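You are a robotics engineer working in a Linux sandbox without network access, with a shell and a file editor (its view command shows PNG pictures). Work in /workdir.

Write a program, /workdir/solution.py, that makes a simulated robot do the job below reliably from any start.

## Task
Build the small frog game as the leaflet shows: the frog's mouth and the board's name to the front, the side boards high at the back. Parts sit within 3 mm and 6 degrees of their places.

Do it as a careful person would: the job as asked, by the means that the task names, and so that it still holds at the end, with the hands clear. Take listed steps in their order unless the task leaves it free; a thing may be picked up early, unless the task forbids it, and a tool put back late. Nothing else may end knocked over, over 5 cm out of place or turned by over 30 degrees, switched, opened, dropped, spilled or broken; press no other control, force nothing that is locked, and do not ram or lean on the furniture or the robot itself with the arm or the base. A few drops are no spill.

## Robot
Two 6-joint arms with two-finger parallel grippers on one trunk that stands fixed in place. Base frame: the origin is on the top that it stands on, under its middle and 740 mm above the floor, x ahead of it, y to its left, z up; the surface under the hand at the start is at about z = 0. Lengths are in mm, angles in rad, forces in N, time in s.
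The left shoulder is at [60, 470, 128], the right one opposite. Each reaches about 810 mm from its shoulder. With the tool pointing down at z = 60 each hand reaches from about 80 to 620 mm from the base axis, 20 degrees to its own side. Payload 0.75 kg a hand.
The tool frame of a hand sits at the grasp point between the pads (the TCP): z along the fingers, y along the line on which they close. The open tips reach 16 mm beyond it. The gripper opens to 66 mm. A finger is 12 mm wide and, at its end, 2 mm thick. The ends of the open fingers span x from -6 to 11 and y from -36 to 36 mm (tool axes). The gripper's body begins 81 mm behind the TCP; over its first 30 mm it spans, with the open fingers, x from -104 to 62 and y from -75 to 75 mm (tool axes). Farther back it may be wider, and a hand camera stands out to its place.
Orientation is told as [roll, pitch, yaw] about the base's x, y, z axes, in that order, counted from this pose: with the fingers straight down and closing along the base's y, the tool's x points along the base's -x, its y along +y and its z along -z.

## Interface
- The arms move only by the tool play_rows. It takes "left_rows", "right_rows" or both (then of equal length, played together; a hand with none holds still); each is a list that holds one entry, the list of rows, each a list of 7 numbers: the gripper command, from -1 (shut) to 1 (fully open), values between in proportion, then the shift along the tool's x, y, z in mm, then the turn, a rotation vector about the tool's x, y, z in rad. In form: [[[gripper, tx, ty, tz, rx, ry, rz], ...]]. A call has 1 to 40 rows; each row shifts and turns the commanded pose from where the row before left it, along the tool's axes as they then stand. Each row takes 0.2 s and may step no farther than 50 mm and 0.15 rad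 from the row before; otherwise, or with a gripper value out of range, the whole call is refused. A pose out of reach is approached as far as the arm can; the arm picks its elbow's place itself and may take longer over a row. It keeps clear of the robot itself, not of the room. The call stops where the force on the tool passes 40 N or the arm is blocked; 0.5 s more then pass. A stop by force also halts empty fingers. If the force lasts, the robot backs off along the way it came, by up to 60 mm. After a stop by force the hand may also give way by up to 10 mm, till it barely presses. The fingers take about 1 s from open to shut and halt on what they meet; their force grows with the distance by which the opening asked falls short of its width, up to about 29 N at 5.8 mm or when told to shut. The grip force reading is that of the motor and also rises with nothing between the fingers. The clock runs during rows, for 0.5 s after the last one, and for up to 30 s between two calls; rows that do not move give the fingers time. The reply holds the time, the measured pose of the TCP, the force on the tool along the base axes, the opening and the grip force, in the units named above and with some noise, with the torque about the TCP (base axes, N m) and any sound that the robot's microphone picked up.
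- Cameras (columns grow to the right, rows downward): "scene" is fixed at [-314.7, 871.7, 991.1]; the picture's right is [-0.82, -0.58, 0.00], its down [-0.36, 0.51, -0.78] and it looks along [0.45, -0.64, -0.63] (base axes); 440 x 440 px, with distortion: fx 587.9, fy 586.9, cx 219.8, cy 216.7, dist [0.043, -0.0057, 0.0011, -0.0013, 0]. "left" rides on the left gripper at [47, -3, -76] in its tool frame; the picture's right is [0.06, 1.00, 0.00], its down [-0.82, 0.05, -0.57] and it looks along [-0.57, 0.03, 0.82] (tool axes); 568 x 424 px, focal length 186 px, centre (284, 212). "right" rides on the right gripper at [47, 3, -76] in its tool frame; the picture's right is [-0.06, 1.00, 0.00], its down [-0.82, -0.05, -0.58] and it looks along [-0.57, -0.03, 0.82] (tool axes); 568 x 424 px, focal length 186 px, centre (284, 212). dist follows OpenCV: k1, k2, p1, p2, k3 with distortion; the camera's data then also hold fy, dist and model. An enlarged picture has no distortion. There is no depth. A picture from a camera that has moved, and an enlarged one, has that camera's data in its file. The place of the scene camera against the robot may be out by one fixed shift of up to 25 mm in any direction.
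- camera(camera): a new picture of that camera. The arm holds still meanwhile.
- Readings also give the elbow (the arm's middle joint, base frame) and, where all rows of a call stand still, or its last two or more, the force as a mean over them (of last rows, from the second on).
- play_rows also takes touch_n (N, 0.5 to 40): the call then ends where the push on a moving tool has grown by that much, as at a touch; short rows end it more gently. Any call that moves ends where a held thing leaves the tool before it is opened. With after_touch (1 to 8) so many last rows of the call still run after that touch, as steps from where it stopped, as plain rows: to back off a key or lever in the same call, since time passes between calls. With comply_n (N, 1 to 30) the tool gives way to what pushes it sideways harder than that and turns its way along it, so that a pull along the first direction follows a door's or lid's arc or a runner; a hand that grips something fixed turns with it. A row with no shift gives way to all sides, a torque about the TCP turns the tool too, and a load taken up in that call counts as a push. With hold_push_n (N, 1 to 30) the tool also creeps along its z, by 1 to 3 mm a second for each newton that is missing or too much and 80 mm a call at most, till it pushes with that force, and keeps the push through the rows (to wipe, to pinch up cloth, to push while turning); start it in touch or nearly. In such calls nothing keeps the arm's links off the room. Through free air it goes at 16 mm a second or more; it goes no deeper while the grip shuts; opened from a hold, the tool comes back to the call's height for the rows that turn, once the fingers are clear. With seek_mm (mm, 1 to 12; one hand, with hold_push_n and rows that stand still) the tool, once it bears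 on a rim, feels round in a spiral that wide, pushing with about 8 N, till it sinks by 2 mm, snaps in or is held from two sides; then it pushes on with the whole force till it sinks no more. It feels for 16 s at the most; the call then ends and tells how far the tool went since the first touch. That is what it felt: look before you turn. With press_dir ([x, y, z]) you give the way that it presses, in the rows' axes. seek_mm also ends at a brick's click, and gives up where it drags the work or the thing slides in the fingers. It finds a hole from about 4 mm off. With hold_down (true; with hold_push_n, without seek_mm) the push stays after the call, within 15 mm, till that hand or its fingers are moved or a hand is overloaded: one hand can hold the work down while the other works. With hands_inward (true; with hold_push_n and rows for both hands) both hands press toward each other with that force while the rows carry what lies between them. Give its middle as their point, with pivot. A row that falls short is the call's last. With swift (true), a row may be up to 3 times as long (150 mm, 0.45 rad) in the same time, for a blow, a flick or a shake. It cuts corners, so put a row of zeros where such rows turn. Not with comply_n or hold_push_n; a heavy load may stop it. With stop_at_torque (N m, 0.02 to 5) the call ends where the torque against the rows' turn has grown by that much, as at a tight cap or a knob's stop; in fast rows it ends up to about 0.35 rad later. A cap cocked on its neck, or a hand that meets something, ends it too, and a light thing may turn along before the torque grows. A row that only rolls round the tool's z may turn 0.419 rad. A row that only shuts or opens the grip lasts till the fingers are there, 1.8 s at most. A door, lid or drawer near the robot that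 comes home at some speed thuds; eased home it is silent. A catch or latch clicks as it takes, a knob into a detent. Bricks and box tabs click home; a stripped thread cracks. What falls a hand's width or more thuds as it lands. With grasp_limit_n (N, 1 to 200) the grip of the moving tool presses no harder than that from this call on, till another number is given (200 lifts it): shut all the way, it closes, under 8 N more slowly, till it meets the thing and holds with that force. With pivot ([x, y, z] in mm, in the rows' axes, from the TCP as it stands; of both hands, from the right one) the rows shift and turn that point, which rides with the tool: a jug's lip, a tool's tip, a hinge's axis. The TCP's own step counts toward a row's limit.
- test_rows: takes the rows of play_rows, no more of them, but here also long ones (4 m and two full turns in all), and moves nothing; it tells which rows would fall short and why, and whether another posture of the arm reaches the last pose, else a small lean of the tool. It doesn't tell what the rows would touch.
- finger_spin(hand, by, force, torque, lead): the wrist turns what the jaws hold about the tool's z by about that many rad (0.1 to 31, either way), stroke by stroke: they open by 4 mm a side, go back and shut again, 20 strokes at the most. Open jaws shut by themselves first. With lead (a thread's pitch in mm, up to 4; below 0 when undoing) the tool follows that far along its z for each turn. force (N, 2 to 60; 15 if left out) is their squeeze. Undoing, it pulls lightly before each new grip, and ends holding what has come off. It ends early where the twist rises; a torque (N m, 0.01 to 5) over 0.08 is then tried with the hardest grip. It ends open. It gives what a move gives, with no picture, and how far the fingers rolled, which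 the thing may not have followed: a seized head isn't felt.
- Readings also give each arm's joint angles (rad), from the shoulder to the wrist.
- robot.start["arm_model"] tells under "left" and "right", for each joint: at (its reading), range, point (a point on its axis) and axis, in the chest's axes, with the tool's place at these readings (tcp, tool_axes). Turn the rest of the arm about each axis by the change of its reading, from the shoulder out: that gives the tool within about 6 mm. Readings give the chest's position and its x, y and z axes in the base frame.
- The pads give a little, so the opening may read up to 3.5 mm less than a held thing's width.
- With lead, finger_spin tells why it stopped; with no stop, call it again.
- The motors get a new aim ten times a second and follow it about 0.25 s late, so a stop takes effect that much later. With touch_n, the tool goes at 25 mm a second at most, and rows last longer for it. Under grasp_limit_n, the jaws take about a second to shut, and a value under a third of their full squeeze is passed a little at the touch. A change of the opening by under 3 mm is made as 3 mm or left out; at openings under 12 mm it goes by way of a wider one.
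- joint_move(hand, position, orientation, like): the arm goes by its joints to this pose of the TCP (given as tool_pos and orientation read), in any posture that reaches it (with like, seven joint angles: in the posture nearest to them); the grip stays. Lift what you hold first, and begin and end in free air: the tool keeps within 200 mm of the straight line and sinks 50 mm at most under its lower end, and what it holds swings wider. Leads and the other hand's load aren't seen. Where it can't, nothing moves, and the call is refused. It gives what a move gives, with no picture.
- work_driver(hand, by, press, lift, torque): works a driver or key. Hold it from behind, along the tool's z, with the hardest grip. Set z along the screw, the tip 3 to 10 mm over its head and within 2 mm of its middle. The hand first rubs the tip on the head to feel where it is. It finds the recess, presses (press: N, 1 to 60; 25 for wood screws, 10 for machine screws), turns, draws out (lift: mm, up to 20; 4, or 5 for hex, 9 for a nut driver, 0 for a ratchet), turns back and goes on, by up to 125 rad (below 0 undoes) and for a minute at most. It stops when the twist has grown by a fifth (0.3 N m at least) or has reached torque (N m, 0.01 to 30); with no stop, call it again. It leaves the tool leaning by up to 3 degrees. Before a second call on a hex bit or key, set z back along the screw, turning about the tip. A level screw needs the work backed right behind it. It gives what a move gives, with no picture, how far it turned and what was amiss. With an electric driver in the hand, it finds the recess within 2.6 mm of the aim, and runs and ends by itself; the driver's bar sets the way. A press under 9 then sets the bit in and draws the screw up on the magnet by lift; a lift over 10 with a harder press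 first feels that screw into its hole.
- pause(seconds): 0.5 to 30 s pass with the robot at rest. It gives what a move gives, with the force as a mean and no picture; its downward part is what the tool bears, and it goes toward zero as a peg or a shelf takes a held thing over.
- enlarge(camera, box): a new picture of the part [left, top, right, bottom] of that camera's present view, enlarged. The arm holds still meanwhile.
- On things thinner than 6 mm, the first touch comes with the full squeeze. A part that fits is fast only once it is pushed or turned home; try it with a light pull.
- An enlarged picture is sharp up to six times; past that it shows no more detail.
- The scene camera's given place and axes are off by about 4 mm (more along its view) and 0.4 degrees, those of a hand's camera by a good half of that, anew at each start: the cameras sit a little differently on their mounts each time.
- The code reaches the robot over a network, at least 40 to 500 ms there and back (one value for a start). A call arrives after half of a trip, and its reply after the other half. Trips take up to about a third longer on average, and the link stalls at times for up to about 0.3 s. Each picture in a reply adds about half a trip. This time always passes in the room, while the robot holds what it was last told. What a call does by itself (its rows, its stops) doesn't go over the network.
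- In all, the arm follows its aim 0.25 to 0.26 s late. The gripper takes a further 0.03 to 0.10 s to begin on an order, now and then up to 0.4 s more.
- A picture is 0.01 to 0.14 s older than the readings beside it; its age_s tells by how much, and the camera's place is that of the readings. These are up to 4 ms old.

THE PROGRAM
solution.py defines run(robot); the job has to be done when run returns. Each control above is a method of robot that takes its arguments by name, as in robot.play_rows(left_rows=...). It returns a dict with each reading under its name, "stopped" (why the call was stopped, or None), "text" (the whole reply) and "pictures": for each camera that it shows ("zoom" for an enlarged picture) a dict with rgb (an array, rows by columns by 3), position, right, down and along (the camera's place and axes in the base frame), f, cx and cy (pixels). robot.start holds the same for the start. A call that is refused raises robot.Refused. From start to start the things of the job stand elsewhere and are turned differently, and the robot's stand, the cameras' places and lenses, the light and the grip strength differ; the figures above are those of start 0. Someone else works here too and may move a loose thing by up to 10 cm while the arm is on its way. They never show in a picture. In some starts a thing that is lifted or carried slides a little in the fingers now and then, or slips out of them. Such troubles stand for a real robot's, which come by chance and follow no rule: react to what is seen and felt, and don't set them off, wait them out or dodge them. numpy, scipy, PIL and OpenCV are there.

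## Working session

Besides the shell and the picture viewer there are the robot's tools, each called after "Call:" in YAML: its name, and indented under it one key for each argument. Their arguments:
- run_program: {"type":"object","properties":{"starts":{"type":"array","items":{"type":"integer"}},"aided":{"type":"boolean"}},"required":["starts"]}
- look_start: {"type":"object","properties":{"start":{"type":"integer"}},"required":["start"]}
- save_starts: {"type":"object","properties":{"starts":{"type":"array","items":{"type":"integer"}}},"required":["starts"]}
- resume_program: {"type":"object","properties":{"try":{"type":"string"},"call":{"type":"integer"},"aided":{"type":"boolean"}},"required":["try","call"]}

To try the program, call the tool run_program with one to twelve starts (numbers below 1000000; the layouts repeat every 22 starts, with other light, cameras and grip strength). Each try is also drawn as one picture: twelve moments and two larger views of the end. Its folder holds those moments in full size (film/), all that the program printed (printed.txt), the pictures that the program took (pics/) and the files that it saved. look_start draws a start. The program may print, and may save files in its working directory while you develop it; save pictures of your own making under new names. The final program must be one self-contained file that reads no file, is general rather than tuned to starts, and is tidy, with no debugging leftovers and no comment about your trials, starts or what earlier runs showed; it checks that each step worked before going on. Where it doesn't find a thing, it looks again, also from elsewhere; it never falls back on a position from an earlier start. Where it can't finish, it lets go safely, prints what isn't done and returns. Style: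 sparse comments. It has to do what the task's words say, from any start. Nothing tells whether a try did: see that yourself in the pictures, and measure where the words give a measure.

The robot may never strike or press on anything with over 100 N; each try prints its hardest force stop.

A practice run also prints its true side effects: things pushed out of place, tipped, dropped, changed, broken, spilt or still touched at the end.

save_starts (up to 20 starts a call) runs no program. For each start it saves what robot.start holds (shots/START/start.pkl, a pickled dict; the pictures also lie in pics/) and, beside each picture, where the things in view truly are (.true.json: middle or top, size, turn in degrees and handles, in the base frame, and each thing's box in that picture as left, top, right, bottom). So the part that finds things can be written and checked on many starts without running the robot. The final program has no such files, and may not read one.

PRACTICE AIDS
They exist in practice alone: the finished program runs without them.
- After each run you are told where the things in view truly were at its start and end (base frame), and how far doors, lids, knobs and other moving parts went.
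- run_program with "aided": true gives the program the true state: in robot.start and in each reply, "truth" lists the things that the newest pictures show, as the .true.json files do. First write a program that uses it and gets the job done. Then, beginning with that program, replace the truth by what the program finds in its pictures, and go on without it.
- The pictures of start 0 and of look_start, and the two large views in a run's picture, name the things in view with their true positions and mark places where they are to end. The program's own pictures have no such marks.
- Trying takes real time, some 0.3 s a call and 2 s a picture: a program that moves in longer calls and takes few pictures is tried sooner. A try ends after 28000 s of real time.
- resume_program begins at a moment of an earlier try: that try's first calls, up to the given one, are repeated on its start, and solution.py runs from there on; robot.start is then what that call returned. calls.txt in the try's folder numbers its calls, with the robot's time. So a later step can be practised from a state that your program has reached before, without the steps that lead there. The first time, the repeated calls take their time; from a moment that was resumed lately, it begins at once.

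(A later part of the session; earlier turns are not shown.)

View /workdir/pics/a.png

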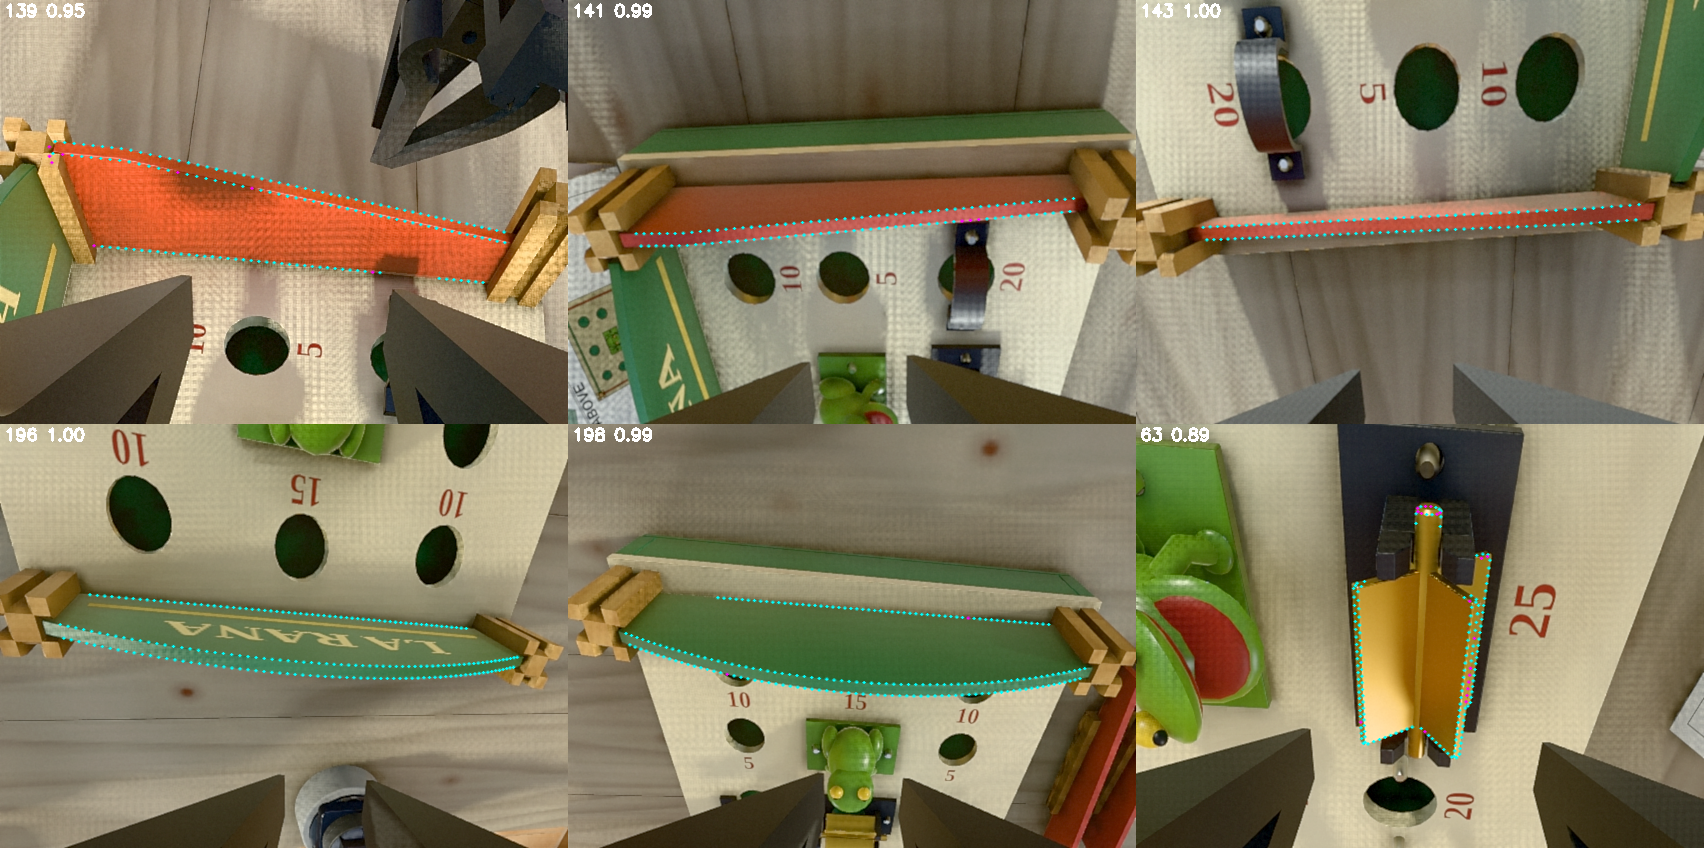

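```bash
cd /workdir && wc -l src/*.py dev/*.py && cat src/a_geometry.py src/b_shapes.py src/c_models.py
```

```text
    92 src/a_geometry.py
   106 src/b_shapes.py
   137 src/c_models.py
   224 src/d_vision.py
   281 src/e_arm.py
   253 src/f_plan.py
   144 src/g_sight.py
   191 src/h_survey.py
   250 src/i_work.py
     3 dev/_state.py
    35 dev/aid.py
    38 dev/base0.py
    16 dev/dbg1.py
    15 dev/dbg2.py
    40 dev/dry.py
    59 dev/ex1.py
   107 dev/hook.py
    53 dev/kin0.py
    77 dev/lib.py
    30 dev/models.py
     5 dev/resume.py
     9 dev/sheet.py
     6 dev/sub.py
     7 dev/truth.py
    24 dev/x_box.py
    24 dev/x_col.py
     9 dev/x_col2.py
    29 dev/x_disc.py
    18 dev/x_fric.py
    22 dev/x_hyst.py
    31 dev/x_insert.py
    18 dev/x_scan.py
    11 dev/x_short.py
     3 dev/x_survey.py
  2367 total
"""Builds the small frog game with two arms, guided by the hand cameras."""
import functools
import itertools
import re

import cv2
import numpy as np
from scipy.sparse.csgraph import dijkstra
from scipy.spatial import ConvexHull
from scipy.spatial.transform import Rotation

DEG = np.pi / 180
EX, EY, EZ = np.eye(3)
DOWN = np.diag([-1.0, 1.0, -1.0])


# ---------------------------------------------------------------- geometry

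def turn(vector):
    return cv2.Rodrigues(np.array(vector, float))[0]


def turn_vector(R):
    return Rotation.from_matrix(R[:3, :3]).as_rotvec()


def pose(R=None, p=(0, 0, 0)):
    T = np.eye(4)
    if R is not None:
        T[:3, :3] = R
    T[:3, 3] = p
    return T


def flat(x, y, z=0.0, yaw=0.0):
    return pose(turn(EZ * yaw), (x, y, z))


def inverse(T):
    return pose(T[:3, :3].T, -T[:3, :3].T @ T[:3, 3])


def apply(T, points):
    return np.asarray(points, float) @ T[:3, :3].T + T[:3, 3]


def shifted(T, offset):
    return pose(T[:3, :3], T[:3, 3] + offset)


def backed(T, distance):
    return shifted(T, -distance * T[:3, 2])


def step(v):
    return pose(turn(v[3:]), v[:3])


def difference(A, B):
    D = inverse(A) @ B
    return np.concatenate([D[:3, 3], turn_vector(D)])


def near(A, B, distance, angle):
    return np.linalg.norm(A[:3, 3] - B[:3, 3]) < distance and np.sum(A[:3, :3] * B[:3, :3]) > 1 + 2 * np.cos(angle)


def pivoted(T, R, point):
    return pose(R, point - R @ point) @ T


def adjoint(T):
    """Carries a small step in the frame T over to the frame that T is given in."""
    R = T[:3, :3]
    return np.block([[R, np.cross(T[:3, 3], R.T).T], [np.zeros((3, 3)), R]])


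def spread(*sigma):
    return np.diag(np.square(sigma))


def unit(v):
    return v / np.maximum(np.linalg.norm(v, axis=-1, keepdims=True), 1e-9)


def yaw_of(T):
    return np.arctan2(T[1, 0] - T[0, 1], T[0, 0] + T[1, 1])


def lean_of(T):
    return np.arccos(np.clip(T[2, 2], -1, 1))


# ------------------------------------------------------------------ shapes

class Shape:
    """A body made of convex solids, with sample points on its edges and on the rims of its holes."""

    def __init__(self, solids, holes=(), spacing=2.0):
        self.solids = [np.array(s, float) for s in solids]
        self.corners = np.vstack(self.solids)
        hulls = [ConvexHull(s) for s in self.solids]
        planes = [np.unique(np.round(h.equations, 5), axis=0) for h in hulls]
        self.planes = np.vstack(planes)
        self.first = np.cumsum([0] + [len(p) for p in planes[:-1]])
        rows = []
        for hull in hulls:
            for i, neighbours in enumerate(hull.neighbors):
                for k, j in enumerate(neighbours):
                    n1, n2 = hull.equations[[i, j], :3]
                    if i < j and n1 @ n2 < 0.9999:
                        a, b = hull.points[np.delete(hull.simplices[i], k)]
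                        rows += self._along(a, b, n1, n2, spacing)
        rows = np.array(rows)
        P, n1, n2 = rows[:, :3], rows[:, 6:9], rows[:, 9:12]
        rows = list(rows[(self.distance(P + 0.3 * n1 - 0.05 * n2) > 0) & (self.distance(P + 0.3 * n2 - 0.05 * n1) > 0)])
        count = len(rows)
        for x, y, z, r, depth in holes:
            rim = ring(x, y, z, r, 24)
            for a, b in zip(rim, np.roll(rim, -1, axis=0)):
                wall = unit([x, y, z] - (a + b) / 2)
                rows += self._along(a, b, wall, EZ, spacing / 2)
                rows += self._along(a - depth * EZ, b - depth * EZ, wall, -EZ, spacing / 2, depth, 2 * r)
        rows = np.array(rows)
        self.P, self.tangent, self.n1, self.n2 = (rows[:, k:k + 3] for k in (0, 3, 6, 9))
        self.depth, self.bore = rows[:, 12], rows[:, 13]
        self.sharp = (np.arange(len(rows)) < count) & (np.sum(self.n1 * self.n2, axis=1) < 0.75)
        self.middle = (self.corners.min(0) + self.corners.max(0)) / 2
        self.radius = np.linalg.norm(self.corners - self.middle, axis=1).max()
        self.skin = np.vstack([self.corners, self.P])

    @staticmethod
    def _along(a, b, n1, n2, spacing, depth=0, bore=1):
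        n = max(1, round(np.linalg.norm(b - a) / spacing))
        return [[*(a + (b - a) * (i + 0.5) / n), *unit(b - a), *n1, *n2, depth, bore] for i in range(n)]

    def distance(self, points):
        """A lower bound of the points' distance; negative inside."""
        d = points @ self.planes[:, :3].T + self.planes[:, 3]
        return np.maximum.reduceat(d, self.first, axis=1).min(axis=1)

    def hides(self, points, eye, margin=-0.15):
        start = (points @ self.planes[:, :3].T + self.planes[:, 3] - margin).astype(np.float32)
        rate = (self.planes[:, :3] @ eye + self.planes[:, 3] - margin).astype(np.float32) - start
        t = -start / np.where(np.abs(rate) < 1e-6, 1e-6, rate)
        enter = np.maximum.reduceat(np.where(rate <= -1e-6, t, 0), self.first, axis=1)
        leave = np.minimum.reduceat(np.where(rate > -1e-6, t, 1), self.first, axis=1)
        return (np.maximum(enter, 0) < np.minimum(leave, 1)).any(axis=1)


class Room:
    """The table and a set of obstacles, each a shape with its pose."""

    def __init__(self, items):
        self.items = [(shape, inverse(T), apply(T, shape.skin)) for shape, T in items]
        self.low = np.array([skin.min(0) for _, _, skin in self.items])
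        self.high = np.array([skin.max(0) for _, _, skin in self.items])

    def distance(self, points):
        return np.min([shape.distance(apply(into, points)) for shape, into, _ in self.items], axis=0)

    def clearance(self, shape, T, least=30.0, table=True):
        points, back = apply(T, shape.skin), inverse(T)
        low, high = points.min(0), points.max(0)
        least = min(least, low[2]) if table else least
        near = max(least, 0)
        for i in np.flatnonzero(((self.low < high + near) & (self.high > low - near)).all(axis=1)):
            other, into, skin = self.items[i]
            least = min(least, other.distance(apply(into, points)).min(), shape.distance(apply(back, skin)).min())
        return least


def block(xs, ys, zs):
    return np.array(list(itertools.product(xs, ys, zs)), float)


def ring(x, y, z, r, n=16):
    a = np.arange(n) * 2 * np.pi / n
    return np.stack([x + r * np.cos(a), y + r * np.sin(a), np.full(n, z)], axis=1)


def drum(x, y, zs, r, n=8):
    return np.vstack([ring(x, y, z, r, n) for z in zs])


def slab(outline, half):
    """An outline in x and z, drawn out along y."""
    return np.array([(x, y, z) for x, z in outline for y in (-half, half)], float)


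def egg(centre, radii, pitch=0.0):
    ball = np.vstack([ring(0, 0, np.sin(a), np.cos(a), 16) for a in np.linspace(-1.2, 1.2, 7)] + [EZ, -EZ])
    return apply(pose(turn(EX * pitch), centre), ball * radii)


def around(solids, count):
    return [apply(flat(0, 0, 0, 2 * np.pi * k / count), s) for k in range(count) for s in solids]


# ------------------------------------------------------------------- parts
# Each part's origin is the middle of its underside; the box's is the middle of its top, its front toward -y.

BOX_TOP = 70.0
HOLES = [(s * 92, y) for s in (1, -1) for y in (75, 15, -60)] + [(0, 80), (0, -65)]
CORNERS = [(sx * 143, sy * 118) for sy in (1, -1) for sx in (1, -1)]
PINS = [(s * x, y) for s in (1, -1) for x, y in ((31, 12), (39, -65), (66, -60), (118, -60))]
FINGER_MIDDLE = 2.5
# A tint weighs a pixel's lightness, redness and yellowness; the two figures are where it begins and is full.
GREEN, RED = ((0, -1, 0), 0.13, 0.3), ((0, 1, 0), 0.28, 0.48)
YELLOW, BLACK = ((0, 0.5, 1), 0.15, 0.4), ((-1, 0, -1), 0.3, 0.7)


class Grasp:
    """The tool's pose T in a part's frame, the part's width there and the opening to come with."""

    def __init__(self, T, width, opening, cost=0.0):
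        self.T, self.width, self.opening, self.cost = T, width, opening, cost


class Kind:
    """shape is fitted to pictures, bulk is kept clear of; depth is how far above its seat the part engages."""

    def __init__(self, name, shape, bulk=None, tint=None, turns=1, depth=0.0, holds=(), tip=0.0):
        self.name, self.shape, self.tint, self.turns, self.depth = name, shape, tint, turns, depth
        self.rests = [np.eye(4)]
        self.bulk = Shape(shape.solids if bulk is None else bulk, spacing=9)
        self.ends = np.array([(x, 0, 0) for x in (shape.corners[:, 0].min(), shape.corners[:, 0].max())])
        self.grasps = []
        palm = Room([(PALM, np.eye(4))])
        for (place, width, opening, cost), flip, tilt in itertools.product(holds, (0, np.pi), TILTS):
            T = place @ flat(0, 0, 0, flip) @ pose(turn(EY * tilt) @ DOWN) @ flat(-FINGER_MIDDLE, 0, -tip)
            if palm.clearance(self.bulk, inverse(T), table=False) > 6:
                self.grasps.append(Grasp(T, width, opening, cost + (tilt / (30 * DEG)) ** 2))


TILTS = np.array([0, 15, -15, 28, -28, 40, -40]) * DEG
PALM_SOLIDS = [block((-34, 34), (-75, 75), (-77, -112)), block((-34, 34), (-34, 34), (-112, -230)),
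               block((-114, -34), (-28, 28), (-96, -146)), block((34, 64), (-12, 12), (-80, -95))]
PALM = Shape(PALM_SOLIDS, spacing=14)
LINK = Shape([block((-32, 32), (-32, 32), (-25, 310))], spacing=25)
FOOT = Shape([drum(0, 0, (0, 22), 102), drum(0, 0, (22, 80), 70), drum(0, 0, (80, 175), 55)], spacing=20)
POLE = Shape([drum(0, 0, (0, 38), 52), drum(0, 0, (38, 80), 37),
              np.vstack([ring(0, 0, 70, 21, 8), ring(-175, 0, 570, 21, 8)])], spacing=20)
BEYOND = Shape([block((150, 1200), (580, 1200), (0, 900))], spacing=2000)


@functools.cache
def hand(width):
    finger = np.vstack([block((-4, 10), (0, 2.5), (16,)), block((-29, 27), (2, 25), (-60, -77))])
    knuckle = np.vstack([block((0, 22), (2, 20), (-40,)), block((0, 33), (2, 25), (-52, -70))])
    return Shape([(s + (0, width / 2, 0)) * (1, side, 1) for s in (finger, knuckle) for side in (1, -1)]
                 + PALM_SOLIDS, spacing=12)


def make_box():
    tenon = np.vstack([block((-4.8, 4.8), (-4.8, 4.8), (0, 16)), block((-3.8, 3.8), (-3.8, 3.8), (18,))])
    tenons = [tenon + (x, y, 0) for x, y in CORNERS]
    top = Shape([block((-160.2, 160.2), (-135.2, 135.2), (-0.2, 0))] + tenons,
                [(x, y, 0, 16.7, 10) for x, y in HOLES], spacing=5)
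    pins = [drum(x, y, (0, 8), 3, 4) for x, y in PINS]
    return Kind("box", top, [block((-160, 160), (-135, 135), (-BOX_TOP, 0))] + tenons + pins)


def make_frog():
    plate = block((-39, 39), (-24, 24), (0, 5.8))
    tongue = drum(0, 0, (34, 34.2), 1, 20) * (15.5, 13.9, 1) + (0, -16.8, 0)
    solids = [plate, egg((0, 2, 23.7), (20.1, 25.2, 17.2), -0.49), tongue,
              egg((0, -17.9, 30), (18.4, 16, 5)), egg((0, -8.8, 47), (19.1, 18.8, 6.4), -0.73)]
    for s in (1, -1):
        solids += [egg((s * 11, -6.8, 55.1), (5, 5, 5)), egg((s * 18.1, 10.8, 14.6), (6.5, 13.9, 10.3), -0.32)]
    body = np.vstack([block((-24, 24), (-22, 26), (6, 24)), block((-19, 19), (-34,), (30,)),
                      block((-17, 17), (-25, 0), (61,))])
    return Kind("frog", Shape(solids, [(s * 31, 0, 5.8, 3.6, 5.8) for s in (1, -1)]), [plate, body], GREEN,
                depth=11.5, holds=[(flat(0, -11, 17, np.pi / 2), 38, 66, 0)], tip=12)


def make_stand():
    plate = block((-46, 46), (-23, 23), (0, 5.8))
    upright = [block((25.1, 30.9), (-10.9, 10.9), (5, 29.4))]
    for s in (1, -1):
        upright.append(np.vstack([block((25.1, 30.9), (s * 3.75, s * 10.9), (29.4, 38.2)),
                                  block((25.1, 30.9), (s * 7, s * 10.9), (42.7,))]))
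    holes = [(0, 0, 5.8, 17.1, 5.8), (39, 0, 5.8, 3.6, 5.8), (-39, 0, 5.8, 3.6, 5.8)]
    return Kind("mill stand", Shape([plate] + around(upright, 2), holes),
                [plate] + around([block((25, 31), (-11, 11), (5, 43))], 2), BLACK,
                turns=2, depth=11.5, holds=[(flat(s * 28, 0, z, np.pi / 2), 6, 30, cost) for s in (1, -1) for z, cost in ((28, 0), (36, 2))])


def make_wheel():
    axle = drum(0, 0, (-36, 36), 2.9, 14)[:, [2, 0, 1]] + (0, 0, 15)
    paddles = block((-23.1, 23.1), (-20.1, 20.1), (-1, 1))
    shape = Shape([axle] + [apply(pose(turn(EX * s * np.pi / 4), (0, 0, 15)), paddles) for s in (1, -1)])
    return Kind("paddle wheel", shape, [block((-23, 23), (-15, 15), (0, 30)), block((-36, 36), (-3, 3), (12, 18))],
                YELLOW, turns=2, depth=25, holds=[(flat(0, 0, 22), 30, 52, 0)])


def make_bridge():
    a = np.linspace(0, np.pi, 13)
    arch = [slab([(r * np.cos(t), 18 + r * np.sin(t)) for t in a[i:i + 2] for r in (17.6, 20.5)], 9) for i in range(12)]
    leg = [block((17.6, 20.5), (-9, 9), (0, 18)), block((17.6, 33), (-9, 9), (0, 5.8))]
    shape = Shape(arch + around(leg, 2), [(s * 26, 0, 5.8, 3.6, 5.8) for s in (1, -1)])
    hoop = slab([(s * x, z) for s in (1, -1) for x, z in ((20.5, 0), (20.5, 27), (9, 38.5))], 9)
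    return Kind("bridge", shape, [block((-33, 33), (-9, 9), (0, 6)), hoop], BLACK,
                turns=2, depth=11.5, holds=[(flat(0, 0, z), 18, 42, cost) for z, cost in ((28, 0), (36, 2))])


def make_post():
    pillar = np.vstack([block((3.7, 13), (3.7, 13), (0, 66)), block((5.7, 13), (5.7, 13), (70,))])
    core = np.vstack([block((-8, 8), (-8, 8), (0, 66)), block((-6, 6), (-6, 6), (70,))])
    return Kind("post", Shape(around([pillar], 4) + [core]), [block((-13, 13), (-13, 13), (0, 70))], YELLOW,
                turns=4, depth=18, holds=[(flat(0, 0, z, a), 26, 50, cost) for a in (0, np.pi / 2) for z, cost in ((44, 0), (56, 1.5))])


def make_board(name, tint, top, balance, coarse=1):
    xs, zs = np.transpose(top)
    foot = [(xs[0], 0), (xs[-1], 0)]
    holds = [(flat(balance + d, 0, np.interp(balance + d, xs, zs) - deep), 6, 30, (d / 45) ** 2 + cost)
             for d in (0, 30, -30, 55, -55, 80, -80) for deep, cost in ((23, 0), (12, 2))]
    return Kind(name, Shape([slab(foot + top, 2.95)], spacing=4), [slab(foot + top[::coarse], 3)], tint,
                depth=70, holds=holds)


BOX, FROG, STAND, WHEEL, BRIDGE, POST = make_box(), make_frog(), make_stand(), make_wheel(), make_bridge(), make_post()
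NAME = make_board("name board", GREEN, [(134 * u, 108 - 41.5 * u * u) for u in np.linspace(-1, 1, 25)], 0, coarse=4)
SIDE = make_board("side board", RED, [(-109, 36), (78, 68), (109, 68)], 12)
BOARDS = (NAME, SIDE)
MARKS = Shape([drum(x, y, (-1, 0), 20) for x, y in HOLES] + [drum(x, y, (0, 20), 9) for x, y in CORNERS], spacing=40)
HOLDER = Kind("board holder", Shape([block((-60, 60), (-62, 62), (0, 20))], spacing=4))
LEAFLET = Kind("leaflet", Shape([np.array([(x, y, z) for x in (-210, 210)
                                           for y, z in ((-96, 0), (38, 265), (96, 0))])], spacing=12))

# The leaflet's steps, each with its seats in the box's frame.
STEPS = [(FROG, [flat(0, 12)]), (STAND, [flat(0, -65)]), (WHEEL, [flat(0, -65, 17.3)]),
         (BRIDGE, [flat(x, -60) for x in (92, -92)]), (POST, [flat(x, y) for x, y in CORNERS]),
         (NAME, [flat(0, 118)]), (SIDE, [flat(x, 0, 0, np.pi / 2) for x in (143, -143)])]
```

```bash
cd /workdir && cat src/d_vision.py src/e_arm.py
```

```text
# ------------------------------------------------------------------ vision

PAD = 28
TONES = np.float32([[1 / 3, 2, 0.75], [1 / 3, -2, 0.75], [1 / 3, 0, -1.5]])
HUES = np.float32([[1 / 3, 1, 0], [1 / 3, -1, 1], [1 / 3, 0, -1]])


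class View:
    """A picture with its focal length, its centre and its camera's pose T; with a tint, only its edges count."""

    def __init__(self, rgb, f, centre, T, tint=None):
        self.rgb, self.f, self.centre, self.T, self.tint = rgb, f, centre, T, tint
        self.size = np.array(rgb.shape[1::-1])
        self.soft = cv2.GaussianBlur(rgb.astype(np.float32), (0, 0), 0.7) + 14
        self.tones = np.log(self.soft) @ TONES
        self.gate = np.ones(rgb.shape[:2], np.float32) if tint is None else cv2.dilate(self.likeness(tint), np.ones((5, 5)))
        self.maps = {}

    @staticmethod
    def of(picture):
        axes = np.array([picture["right"], picture["down"], picture["along"]]).T
        return View(np.asarray(picture["rgb"]), picture["f"], np.array([picture["cx"], picture["cy"]]) - 0.5,
                    pose(turn(turn_vector(axes)), picture["position"]))

    def hues(self):
        """Lightness and yellowness against the surroundings, and redness against grey wood."""
        hues = np.log(self.soft) @ HUES
        small = np.clip((cv2.resize(hues, (71, 53), interpolation=cv2.INTER_AREA) + (-2, 0, 1)) * 64, 0, 255)
        ground = cv2.resize(cv2.medianBlur(small.astype(np.uint8), 19), tuple(self.size)) / 64 - (-2, 0, 1)
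        return (hues - ground * (1, 0, 1) - (0, 0.17, 0)).astype(np.float32)

    def likeness(self, tint):
        weights, low, high = tint
        return np.clip((self.hues @ np.float32(weights) - low) / (high - low), 0, 1)

    def fill(self, kind, T, others):
        """How much of what shows of the part at T has its tint."""
        inside = self.silhouette(kind.shape, T) > 0
        pixels = np.argwhere(inside)[::7, ::-1]
        depth = apply(inverse(self.T) @ T, kind.shape.middle)[2] - min(kind.shape.radius, 30)
        u, v = pixels[self.sees(self.T[:3, 3] + self.rays(pixels) * depth, others)].T
        return self.likeness(kind.tint)[v, u].sum() / (len(u) + 1)

    def of_kind(self, kind):
        if kind in BOARDS and kind not in self.maps:
            self.maps[kind] = View(self.rgb, self.f, self.centre, self.T, kind.tint)
        return self.maps.get(kind, self)

    def coarse(self, point, grain):
        """The picture shrunk till a pixel is about that many mm wide at the point."""
        n = int(np.clip(grain * self.f / np.linalg.norm(point - self.T[:3, 3]), 1, 4))
        w, h = self.size // n
        rgb = cv2.resize(self.rgb[:h * n, :w * n], (w, h), interpolation=cv2.INTER_AREA)
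        return self if n == 1 else View(rgb, self.f / n, (self.centre + 0.5) / n - 0.5, self.T, self.tint)

    def project(self, points):
        P = apply(inverse(self.T), points)
        z = np.maximum(P[..., 2:], 1e-3)
        return P[..., :2] / z * self.f + self.centre

    def rays(self, pixels):
        xy = (np.asarray(pixels, float) - self.centre) / self.f
        return np.concatenate([xy, np.ones_like(xy[..., :1])], axis=-1) @ self.T[:3, :3].T

    def onto(self, pixels, z):
        d = self.rays(pixels)
        return self.T[:3, 3] + d * (z - self.T[2, 3]) / np.minimum(d[..., 2:], -1e-3)

    def inside(self, pixels, border=2):
        return ((pixels > border) & (pixels < self.size - 1 - border)).all(axis=-1)

    def sees(self, points, others, border=2):
        ok = self.inside(self.project(points), border)
        for shape, T, margin in others:
            back, index = inverse(T), np.flatnonzero(ok)
            if len(index):
                ok[index] = ~shape.hides(apply(back, points[index]), apply(back, self.T[:3, 3]), margin)
        return ok

    def edge_maps(self, cell):
        """Edge strength in eight directions, on a grid of that many pixels."""
        if cell not in self.maps:
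            small = cv2.resize(self.tones, None, fx=1 / cell, fy=1 / cell, interpolation=cv2.INTER_AREA)
            gx, gy = (cv2.Sobel(small, cv2.CV_32F, *d) / 4 for d in ((1, 0), (0, 1)))
            across = [np.linalg.norm(gx * np.cos(a) + gy * np.sin(a), axis=2) for a in np.arange(8) * np.pi / 8]
            clear = [np.maximum(across[k] - across[k - 4], 0) for k in range(8)]
            gate = cv2.resize(self.gate, None, fx=1 / cell, fy=1 / cell, interpolation=cv2.INTER_AREA)
            self.maps[cell] = [np.pad(cv2.GaussianBlur(gate * c / (c + 0.15), (0, 0), 0.8), PAD) for c in clear]
        return self.maps[cell]

    def silhouette(self, shape, T):
        mask = np.zeros(self.size[::-1], np.uint8)
        for solid in shape.solids:
            if apply(inverse(self.T) @ T, solid)[:, 2].min() > 1:
                uv = np.clip(self.project(apply(T, solid)), -20000, 20000)
                cv2.fillConvexPoly(mask, cv2.convexHull(np.round(uv * 8).astype(np.int32)), 1, shift=3)
        return mask


def sample(image, pixels):
    uv = np.ascontiguousarray(pixels, np.float32)
    return cv2.remap(image, uv[..., 0], uv[..., 1], cv2.INTER_LINEAR, borderMode=cv2.BORDER_REPLICATE)


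def visible_edges(view, shape, T, others=()):
    """Indices of the edge samples in plain sight. others: (shape, pose, margin) of what may hide them."""
    eye = apply(inverse(T), view.T[:3, 3])
    sight = unit(eye - shape.P)
    f1, f2 = np.sum(sight * shape.n1, axis=1), np.sum(sight * shape.n2, axis=1)
    ok = (-f1 * f2 > shape.depth / shape.bore * (1 - f2 ** 2)) | (shape.sharp & (np.minimum(f1, f2) > 0.1))
    ok &= view.inside(view.project(apply(T, shape.P))) & (np.abs(np.sum(sight * shape.tangent, axis=1)) < 0.97)
    index = np.flatnonzero(ok)
    P = shape.P + sight * (shape.depth / np.maximum(np.abs(f2), 0.05))[:, None]
    for other, where, margin in [(shape, T, -0.15), *others]:
        if len(index):
            local = inverse(where) @ T
            index = index[~other.hides(apply(local, P[index]), apply(local, eye), margin)]
    return index


def edge_frames(view, shape, T, index):
    P = shape.P[index]
    uv = view.project(apply(T, P))
    along = unit(view.project(apply(T, P + 0.1 * shape.tangent[index])) - uv)
    return uv, along, along[:, ::-1] * [1, -1]


def edge_profiles(view, uv, along, normal, reach):
    """The colour change across each edge and its scatter along it, at offsets of -reach to reach pixels."""
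    line = uv[:, None] + normal[:, None] * np.arange(-reach - 1, reach + 2)[None, :, None]
    rgb = np.array([sample(view.soft, line + along[:, None] * s) for s in (-2.4, -1.2, 0, 1.2, 2.4)])
    change = ((rgb[:, :, 2:] - rgb[:, :, :-2]) / rgb.mean(axis=(0, 2), keepdims=True)) @ TONES
    strength = np.linalg.norm(change.mean(axis=0), axis=2) * sample(view.gate, line[:, 1:-1])
    return strength, np.sqrt(change.var(axis=0).sum(axis=2))


def find_edges(view, uv, along, normal, reach):
    strength, scatter = edge_profiles(view, uv, along, normal, reach + 1)
    mid, low, high = strength[:, 1:-1], strength[:, :-2], strength[:, 2:]
    grain = np.median(scatter, axis=1, keepdims=True)
    clear = np.maximum(mid - 0.02 - grain - 0.5 * scatter[:, 1:-1], 0)
    offsets = np.arange(-reach, reach + 1)
    merit = np.where((mid >= low) & (mid > high), clear / (clear + 0.2), 0) * np.exp(-0.7 * (offsets / reach) ** 2)
    rows, best = np.arange(len(uv)), merit.argmax(axis=1)
    a, b, c = low[rows, best], mid[rows, best], high[rows, best]
    offset = offsets[best] + np.clip(0.5 * (a - c) / np.minimum(a - 2 * b + c, -1e-6), -0.5, 0.5)
    return offset, np.where(merit[rows, best] > 0, np.minimum(clear[rows, best] / 0.1, 1), 0)


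class Fit:
    """A pose, the share of the visible edge samples that were found there, their count and the covariance."""

    def __init__(self, T, share=0.0, count=0, cov=None):
        self.T, self.share, self.count, self.cov = T, share, count, cov
        self.merit = share * count ** 0.3


def refine(views, shape, T, doubt, others, reaches, prior):
    """Moves the shape till its edges lie on those of the pictures; doubt is the prior's covariance."""
    weight = np.linalg.inv(doubt)
    for reach in reaches:
        found = []
        for view, hiding in zip(views, others):
            index = visible_edges(view, shape, T, hiding)
            if len(index):
                uv, along, normal = edge_frames(view, shape, T, index)
                offset, trust = find_edges(view, uv, along, normal, reach)
                found.append((view, shape.P[index], normal, uv + normal * offset[:, None], trust))
        if not found:
            return Fit(T)
        for scale in reach * np.array([0.6, 0.4, 0.3, 0.25]):
            H, g, good, count = weight.copy(), weight @ difference(T, prior), 0, 0
            for view, P, normal, goal, trust in found:
                C = inverse(view.T) @ T
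                Q = apply(C, P)
                xy = Q[:, :2] / Q[:, 2:]
                error = np.sum((goal - view.centre - xy * view.f) * normal, axis=1)
                pull = np.column_stack([normal, -np.sum(normal * xy, axis=1)]) * view.f / Q[:, 2:] @ C[:3, :3]
                J = np.hstack([pull, np.cross(P, pull)])
                w = trust / (1 + (error / scale) ** 2 / 2) ** 2 / (2 * scale) ** 2
                H += J.T @ (J * w[:, None])
                g += J.T @ (w * error)
                good += np.sum(np.minimum(2 * trust, 1) * (np.abs(error) < 1.2))
                count += len(P)
            T = T @ step(np.linalg.solve(H, g))
    return Fit(T, good / count, count, np.linalg.inv(H))


def best_shifts(view, shape, T, others, reach, keep=3):
    """The shifts in the picture, of up to reach pixels, that lay most of the shape's edges on edges."""
    index = visible_edges(view, shape, T, others)
    if len(index) < 10:
        return []
    index = index[::1 + len(index) // 200]
    uv, _, normal = edge_frames(view, shape, T, index)
    cell = max(1, round(reach / 16))
    maps = view.edge_maps(cell)
    n = int(np.ceil(reach / cell))
    turns = np.round(np.arctan2(normal[:, 1], normal[:, 0]) / np.pi * 8).astype(int) % 8
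    score = np.zeros((2 * n + 1, 2 * n + 1), np.float32)
    for (u, v), k in zip(np.round((uv + 0.5) / cell - 0.5).astype(int) + PAD, turns):
        score += maps[k][v - n:v + n + 1, u - n:u + n + 1]
    peaks = np.argwhere(score >= cv2.dilate(score, np.ones((5, 5))))
    peaks = sorted(peaks, key=lambda p: -score[tuple(p)])[:keep]
    return [(score[tuple(p)] / (len(uv) + 15), uv.mean(axis=0), (p[::-1] - n) * cell) for p in peaks]


def search(views, shape, guesses, doubt, others, reach, keep=4, grain=0.7):
    """Tries each guess at shifts of up to reach mm in the first view, and refines the best, coarsely at first."""
    middle = apply(guesses[0], shape.middle)
    rough = [view.coarse(middle, grain) for view in views]
    eye, trials = rough[0].T[:3, 3], []
    pixels = max(3, reach * rough[0].f / np.linalg.norm(middle - eye))
    for T in guesses:
        for score, uv, shift in best_shifts(rough[0], shape, T, others[0], pixels):
            R = turn(np.cross(unit(rough[0].rays(uv)), unit(rough[0].rays(uv + shift))))
            trials.append((score, pose(R, eye - R @ eye) @ T, T))
    trials.sort(key=lambda t: -t[0])
    fits = [(refine(rough, shape, T, doubt, others, (6, 4, 3, 2), prior), prior) for _, T, prior in trials[:keep]]
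    fits.sort(key=lambda f: -f[0].merit)
    fits = [refine(views, shape, fit.T, doubt, others, (3, 2, 2), prior) for fit, prior in fits[:1 + keep // 3]]
    return max(fits, key=lambda f: f.merit, default=Fit(guesses[0]))

# -------------------------------------------------------------------- arms

UPPER_ARM, ELBOW_BEND, FOREARM, HAND = 305.85, 0.1959, 300.0, 199.8
JOINT_LOW = np.array([-2.95, -1.7, 0.42, -2.9, 0.15, -2.95])
JOINT_HIGH = np.array([2.95, 1.17, 3.0, 2.9, 2.13, 2.95])
FULL_OPEN = 66.0


class Trouble(Exception):
    pass


class Stopped(Trouble):
    pass


def links(shoulder, q):
    R = turn(EZ * q[0])
    upper = pose(R @ turn(EY * (q[1] + ELBOW_BEND)), shoulder)
    return upper, pose(R @ turn(EY * (q[1] + q[2])), apply(upper, EZ * UPPER_ARM))


def forward(shoulder, q):
    fore = links(shoulder, q)[1]
    R = fore[:3, :3] @ turn(EZ * q[3]) @ turn(EY * q[4]) @ turn(EZ * q[5])
    return pose(R, apply(fore, EZ * FOREARM) + R[:, 2] * HAND)


def joints(shoulder, T):
    """The joint angles for a pose of the tool; past its reach the arm is stretched."""
    w = T[:3, 3] - T[:3, 2] * HAND - shoulder
    c = min(max((w @ w - UPPER_ARM ** 2 - FOREARM ** 2) / (2 * UPPER_ARM * FOREARM), -1), 1)
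    bend = np.arccos(c)
    lift = np.arctan2(np.hypot(w[0], w[1]), w[2]) - np.arctan2(FOREARM * np.sin(bend), UPPER_ARM + FOREARM * c)
    swing = np.arctan2(w[1], w[0])
    M = (turn(EZ * swing) @ turn(EY * (lift + bend))).T @ T[:3, :3]
    return np.array([swing, lift - ELBOW_BEND, bend + ELBOW_BEND, np.arctan2(M[1, 2], M[0, 2]),
                     np.arctan2(np.hypot(M[0, 2], M[1, 2]), M[2, 2]), np.arctan2(M[2, 1], -M[2, 0])])


def shortfall(reply):
    return max(map(float, re.findall(r"short by (\d+)", reply["text"])), default=0)


def eased(n):
    t = np.arange(1, n + 1) / n
    return t if n < 4 else 0.5 * t + 0.25 * (1 - np.cos(np.pi * t))


def line(A, B, pace):
    d = difference(A, B)
    n = int(max(np.linalg.norm(d[:3]) / pace, np.linalg.norm(d[3:]) / 0.06)) + 1
    return [A @ step(d * t) for t in eased(n)]


class Friction:
    """Tracks, for each joint, how far the command must lead: a sag plus a play in the direction of travel."""

    def __init__(self):
        self.state = np.array([[0, 0, 10, 0, -15, 0], [5, 11, 5, 2, 2, 4]]).T * 1e-3
        self.cov = np.array([spread(10e-3, 0.2 * play) for play in self.state[:, 1]])
        self.noise = np.array([1.2, 1.5, 2.5, 2.5, 3.5, 2]) * 1e-3

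    def lead(self, way):
        return self.state[:, 0] + self.state[:, 1] * way

    def unsettle(self, amount):
        self.cov[:, 0, 0] += amount ** 2

    def learn(self, lead, way):
        if np.abs(lead).max() > 0.12:
            return
        for j in np.flatnonzero(way):
            h = np.array([1, way[j]])
            gain = self.cov[j] @ h / (h @ self.cov[j] @ h + self.noise[j] ** 2)
            self.state[j] += gain * (lead[j] - h @ self.state[j])
            self.cov[j] -= np.outer(gain, h @ self.cov[j])
        self.state = np.clip(self.state, (-0.08, 0), (0.08, 0.025))


class Arm:
    """An arm and its camera. Its poses are true ones: the readings, corrected by what calibration has found."""

    # Joint offsets, the camera's seat, the shoulder's seat, the bending of shoulder and elbow, and a local rest.
    UNKNOWN = np.array([0.02] * 3 + [0.04] * 3 + [1.8] * 3 + [0.004] * 3 + [2] * 3 + [0.004] * 4
                       + [0.45] * 3 + [0.002] * 3)

    def __init__(self, robot, side):
        self.robot, self.side = robot, side
        start = robot.start
        self.shoulder = np.add(start["chest position"], start["arm_model"][side]["point"][1])
        self.error = np.zeros(len(self.UNKNOWN))
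        self.friction = Friction()
        self.opening = FULL_OPEN
        self.take(start)
        self.first_view = View.of(start["pictures"][side])
        self.mount = inverse(self.read) @ self.first_view.T
        self.command = pose(DOWN, self.read[:3, 3])
        self.home = pose(DOWN, (*(self.shoulder[:2] + (230, 0)), 270))

    def take(self, reply):
        R = Rotation.from_euler("xyz", reply[self.side + "_orientation"]).as_matrix() @ DOWN
        self.read = pose(R, reply[self.side + "_tool_pos"])
        self.width = reply[self.side + "_grip_width"]

    @property
    def q(self):
        return joints(self.shoulder, self.read)

    @property
    def T(self):
        return self.true_pose(self.q, self.error)

    def true_pose(self, q, error):
        upper, fore = np.sin(q[1] + ELBOW_BEND), np.sin(q[1] + q[2])
        bending = [0, error[17] * (upper + 0.7 * fore), error[18] * fore, 0, 0, 0]
        seat = pose(turn([error[15], error[16], 0]), self.shoulder + error[12:15])
        return seat @ forward(np.zeros(3), q + error[:6] + bending) @ step(error[19:])

    def lens(self, error=None):
        return self.mount @ step((self.error if error is None else error)[6:12])

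    def solve(self, T):
        goal = joints(self.shoulder, T)
        q = goal - self.error[:6]
        for _ in range(2):
            q = q + (goal - joints(self.shoulder, self.true_pose(q, self.error)) + np.pi) % (2 * np.pi) - np.pi
        return q

    def slack(self, T):
        """The least room to a joint's end, in rad; negative when out of reach."""
        q = joints(self.shoulder, T)
        return min((q - JOINT_LOW).min(), (JOINT_HIGH - q).min())

    def bodies(self, T=None, width=None):
        T = self.T if T is None else T
        upper, fore = links(self.shoulder, joints(self.shoulder, T))
        return [(hand(2 * round((self.width if width is None else width) / 2)), T), (LINK, fore), (LINK, upper)]

    def rows(self, commands):
        rows, last = [], self.command
        grip = float(np.clip(2 * self.opening / FULL_OPEN - 1, -1, 1))
        for T in commands:
            d = difference(last, T)
            n = int(max(np.linalg.norm(d[:3]) / 48, np.linalg.norm(d[3:]) / 0.145)) + 1
            for k in range(n):
                rows.append([grip, *map(float, turn(d[3:] * k / n).T @ d[:3] / n), *map(float, d[3:] / n)])
            last = T
        return rows

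    def reaches(self, T):
        """Tells whether the robot's own rule for keeping clear of itself lets the tool go straight to T."""
        rows = self.rows([forward(self.shoulder, self.solve(T))])
        return shortfall(self.robot.test_rows(**{self.side + "_rows": [rows[:40]]})) < 3

    def play(self, commands):
        """Tells whether the last command was in reach."""
        rows = self.rows(commands)
        for i in range(0, len(rows), 40):
            reply = self.robot.play_rows(**{self.side + "_rows": [rows[i:i + 40]]})
            self.take(reply)
            if reply["stopped"]:
                self.command = self.read
                self.friction.unsettle(0.01)
                raise Stopped(reply["stopped"])
        self.command = commands[-1]
        return shortfall(reply) < 1

    def follow(self, poses, free=True):
        """Takes the tool through these poses, one a row; free tells that it touches nothing."""
        last = start = self.q
        way, commands = np.zeros(6), []
        for T in poses:
            q = self.solve(T)
            moved = np.abs(q - last) > 0.001
            way, last = np.where(moved, np.sign(q - last), way), np.where(moved, q, last)
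            commands.append(forward(self.shoulder, q + self.friction.lead(way)))
        if self.play(commands) and free:
            self.friction.unsettle(0.0012 + 0.008 * min(np.abs(last - start).max(), 1))
            self.friction.learn(joints(self.shoulder, self.command) - self.q, way)

    def line(self, T, pace=12.0, free=True):
        self.follow(line(self.T, T, pace), free)

    def settle(self, T, tolerance, points=((0, 0, 0),), tries=5):
        """Corrects till these points of the tool's frame are that near their places; tells how near they came."""
        for left in range(tries, -1, -1):
            off = apply(T, points) - apply(self.T, points)
            miss = max(np.hypot(off[:, 0], off[:, 1]).max(), np.abs(off[:, 2]).max() / 2.5,
                       np.abs(difference(self.T, T)[3:]).max() * 50)
            if miss < tolerance or not left:
                return miss
            self.follow(line(self.T, T, 6) + [T])

    def relax(self):
        self.play([forward(self.shoulder, self.q + self.friction.lead(0))] * 2)

    def grip(self, opening):
        self.opening = opening
        self.play([self.command])

    def look(self, box=None):
        if box is None:
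            view = View.of(self.robot.camera(camera=self.side)["pictures"][self.side])
        else:
            view = View.of(self.robot.enlarge(camera=self.side, box=[float(v) for v in box])["pictures"]["zoom"])
        self.read = view.T @ inverse(self.mount)
        view.T = self.T @ self.lens()
        return view

    def look_at(self, points, border):
        """A picture enlarged on these points, with a border of that many mm."""
        whole = self.first_view
        P = apply(inverse(self.T @ self.lens()), points)
        depth = np.maximum(P[:, 2:], 20)
        uv = np.clip(P[:, :2] / depth * whole.f + whole.centre, 0, whole.size)
        part = np.clip(((np.ptp(uv, axis=0) + 2 * border * whole.f / depth.mean()) / whole.size).max(), 1 / 4, 1)
        corner = np.clip((uv.min(0) + uv.max(0) - whole.size * part) / 2, 0, whole.size * (1 - part))
        return self.look() if part > 0.9 else self.look([*corner, *(corner + whole.size * part)])


class Calibration:
    """A Kalman filter over the box's place and both arms' unknowns, fed with sightings of the box."""

    def __init__(self, arms):
        self.columns = {arm: 3 + i * len(Arm.UNKNOWN) + np.arange(len(Arm.UNKNOWN)) for i, arm in enumerate(arms)}
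        self.place = np.zeros(3)
        self.cov = spread(1, 1, 1, *np.tile(Arm.UNKNOWN, len(arms)))

    @property
    def T(self):
        return flat(self.place[0], self.place[1], BOX_TOP, self.place[2])

    def forget(self, columns, sigma):
        self.cov[columns], self.cov[:, columns] = 0, 0
        self.cov[np.ix_(columns, columns)] = spread(*sigma)

    def put_box(self, T):
        self.place = np.array([T[0, 3], T[1, 3], yaw_of(T)])
        self.forget([0, 1, 2], (20, 20, 0.1))

    def nudge_box(self):
        self.cov[:3, :3] += spread(0.4, 0.4, 0.002)

    def leave(self, arm):
        arm.error[-6:] = 0
        self.forget(self.columns[arm][-6:], Arm.UNKNOWN[-6:])

    def linearise(self, arm, seen):
        """The sighting's departure from what is expected, and how that hangs on the unknowns."""
        q = arm.q

        def departure(x):
            camera = arm.true_pose(q, x[3:]) @ arm.lens(x[3:])
            return difference(inverse(camera) @ flat(x[0], x[1], BOX_TOP, x[2]), seen)

        x = np.concatenate([self.place, arm.error])
        off, J = departure(x), np.zeros((6, len(self.cov)))
        for column, dx in zip([0, 1, 2, *self.columns[arm]], np.eye(len(x)) * 1e-5):
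            J[:, column] = (off - departure(x + dx)) / 1e-5
        return off, J

    def doubt(self, arm):
        """The covariance of the box's pose as this arm's camera would see it."""
        _, J = self.linearise(arm, inverse(arm.T @ arm.lens()) @ self.T)
        return J @ self.cov @ J.T

    def update(self, arm, seen, cov):
        """seen: the box in the camera's frame. Tells whether it agrees with the earlier sightings."""
        off, J = self.linearise(arm, seen)
        S = J @ self.cov @ J.T + 2 * cov + spread(0.15, 0.15, 0.15, 0.0007, 0.0007, 0.0007)
        if off @ np.linalg.solve(S, off) > 60:
            return False
        gain = self.cov @ J.T @ np.linalg.inv(S)
        change = gain @ off
        self.cov -= gain @ S @ gain.T
        self.place += change[:3]
        for each, columns in self.columns.items():
            each.error += change[columns]
        return True
```

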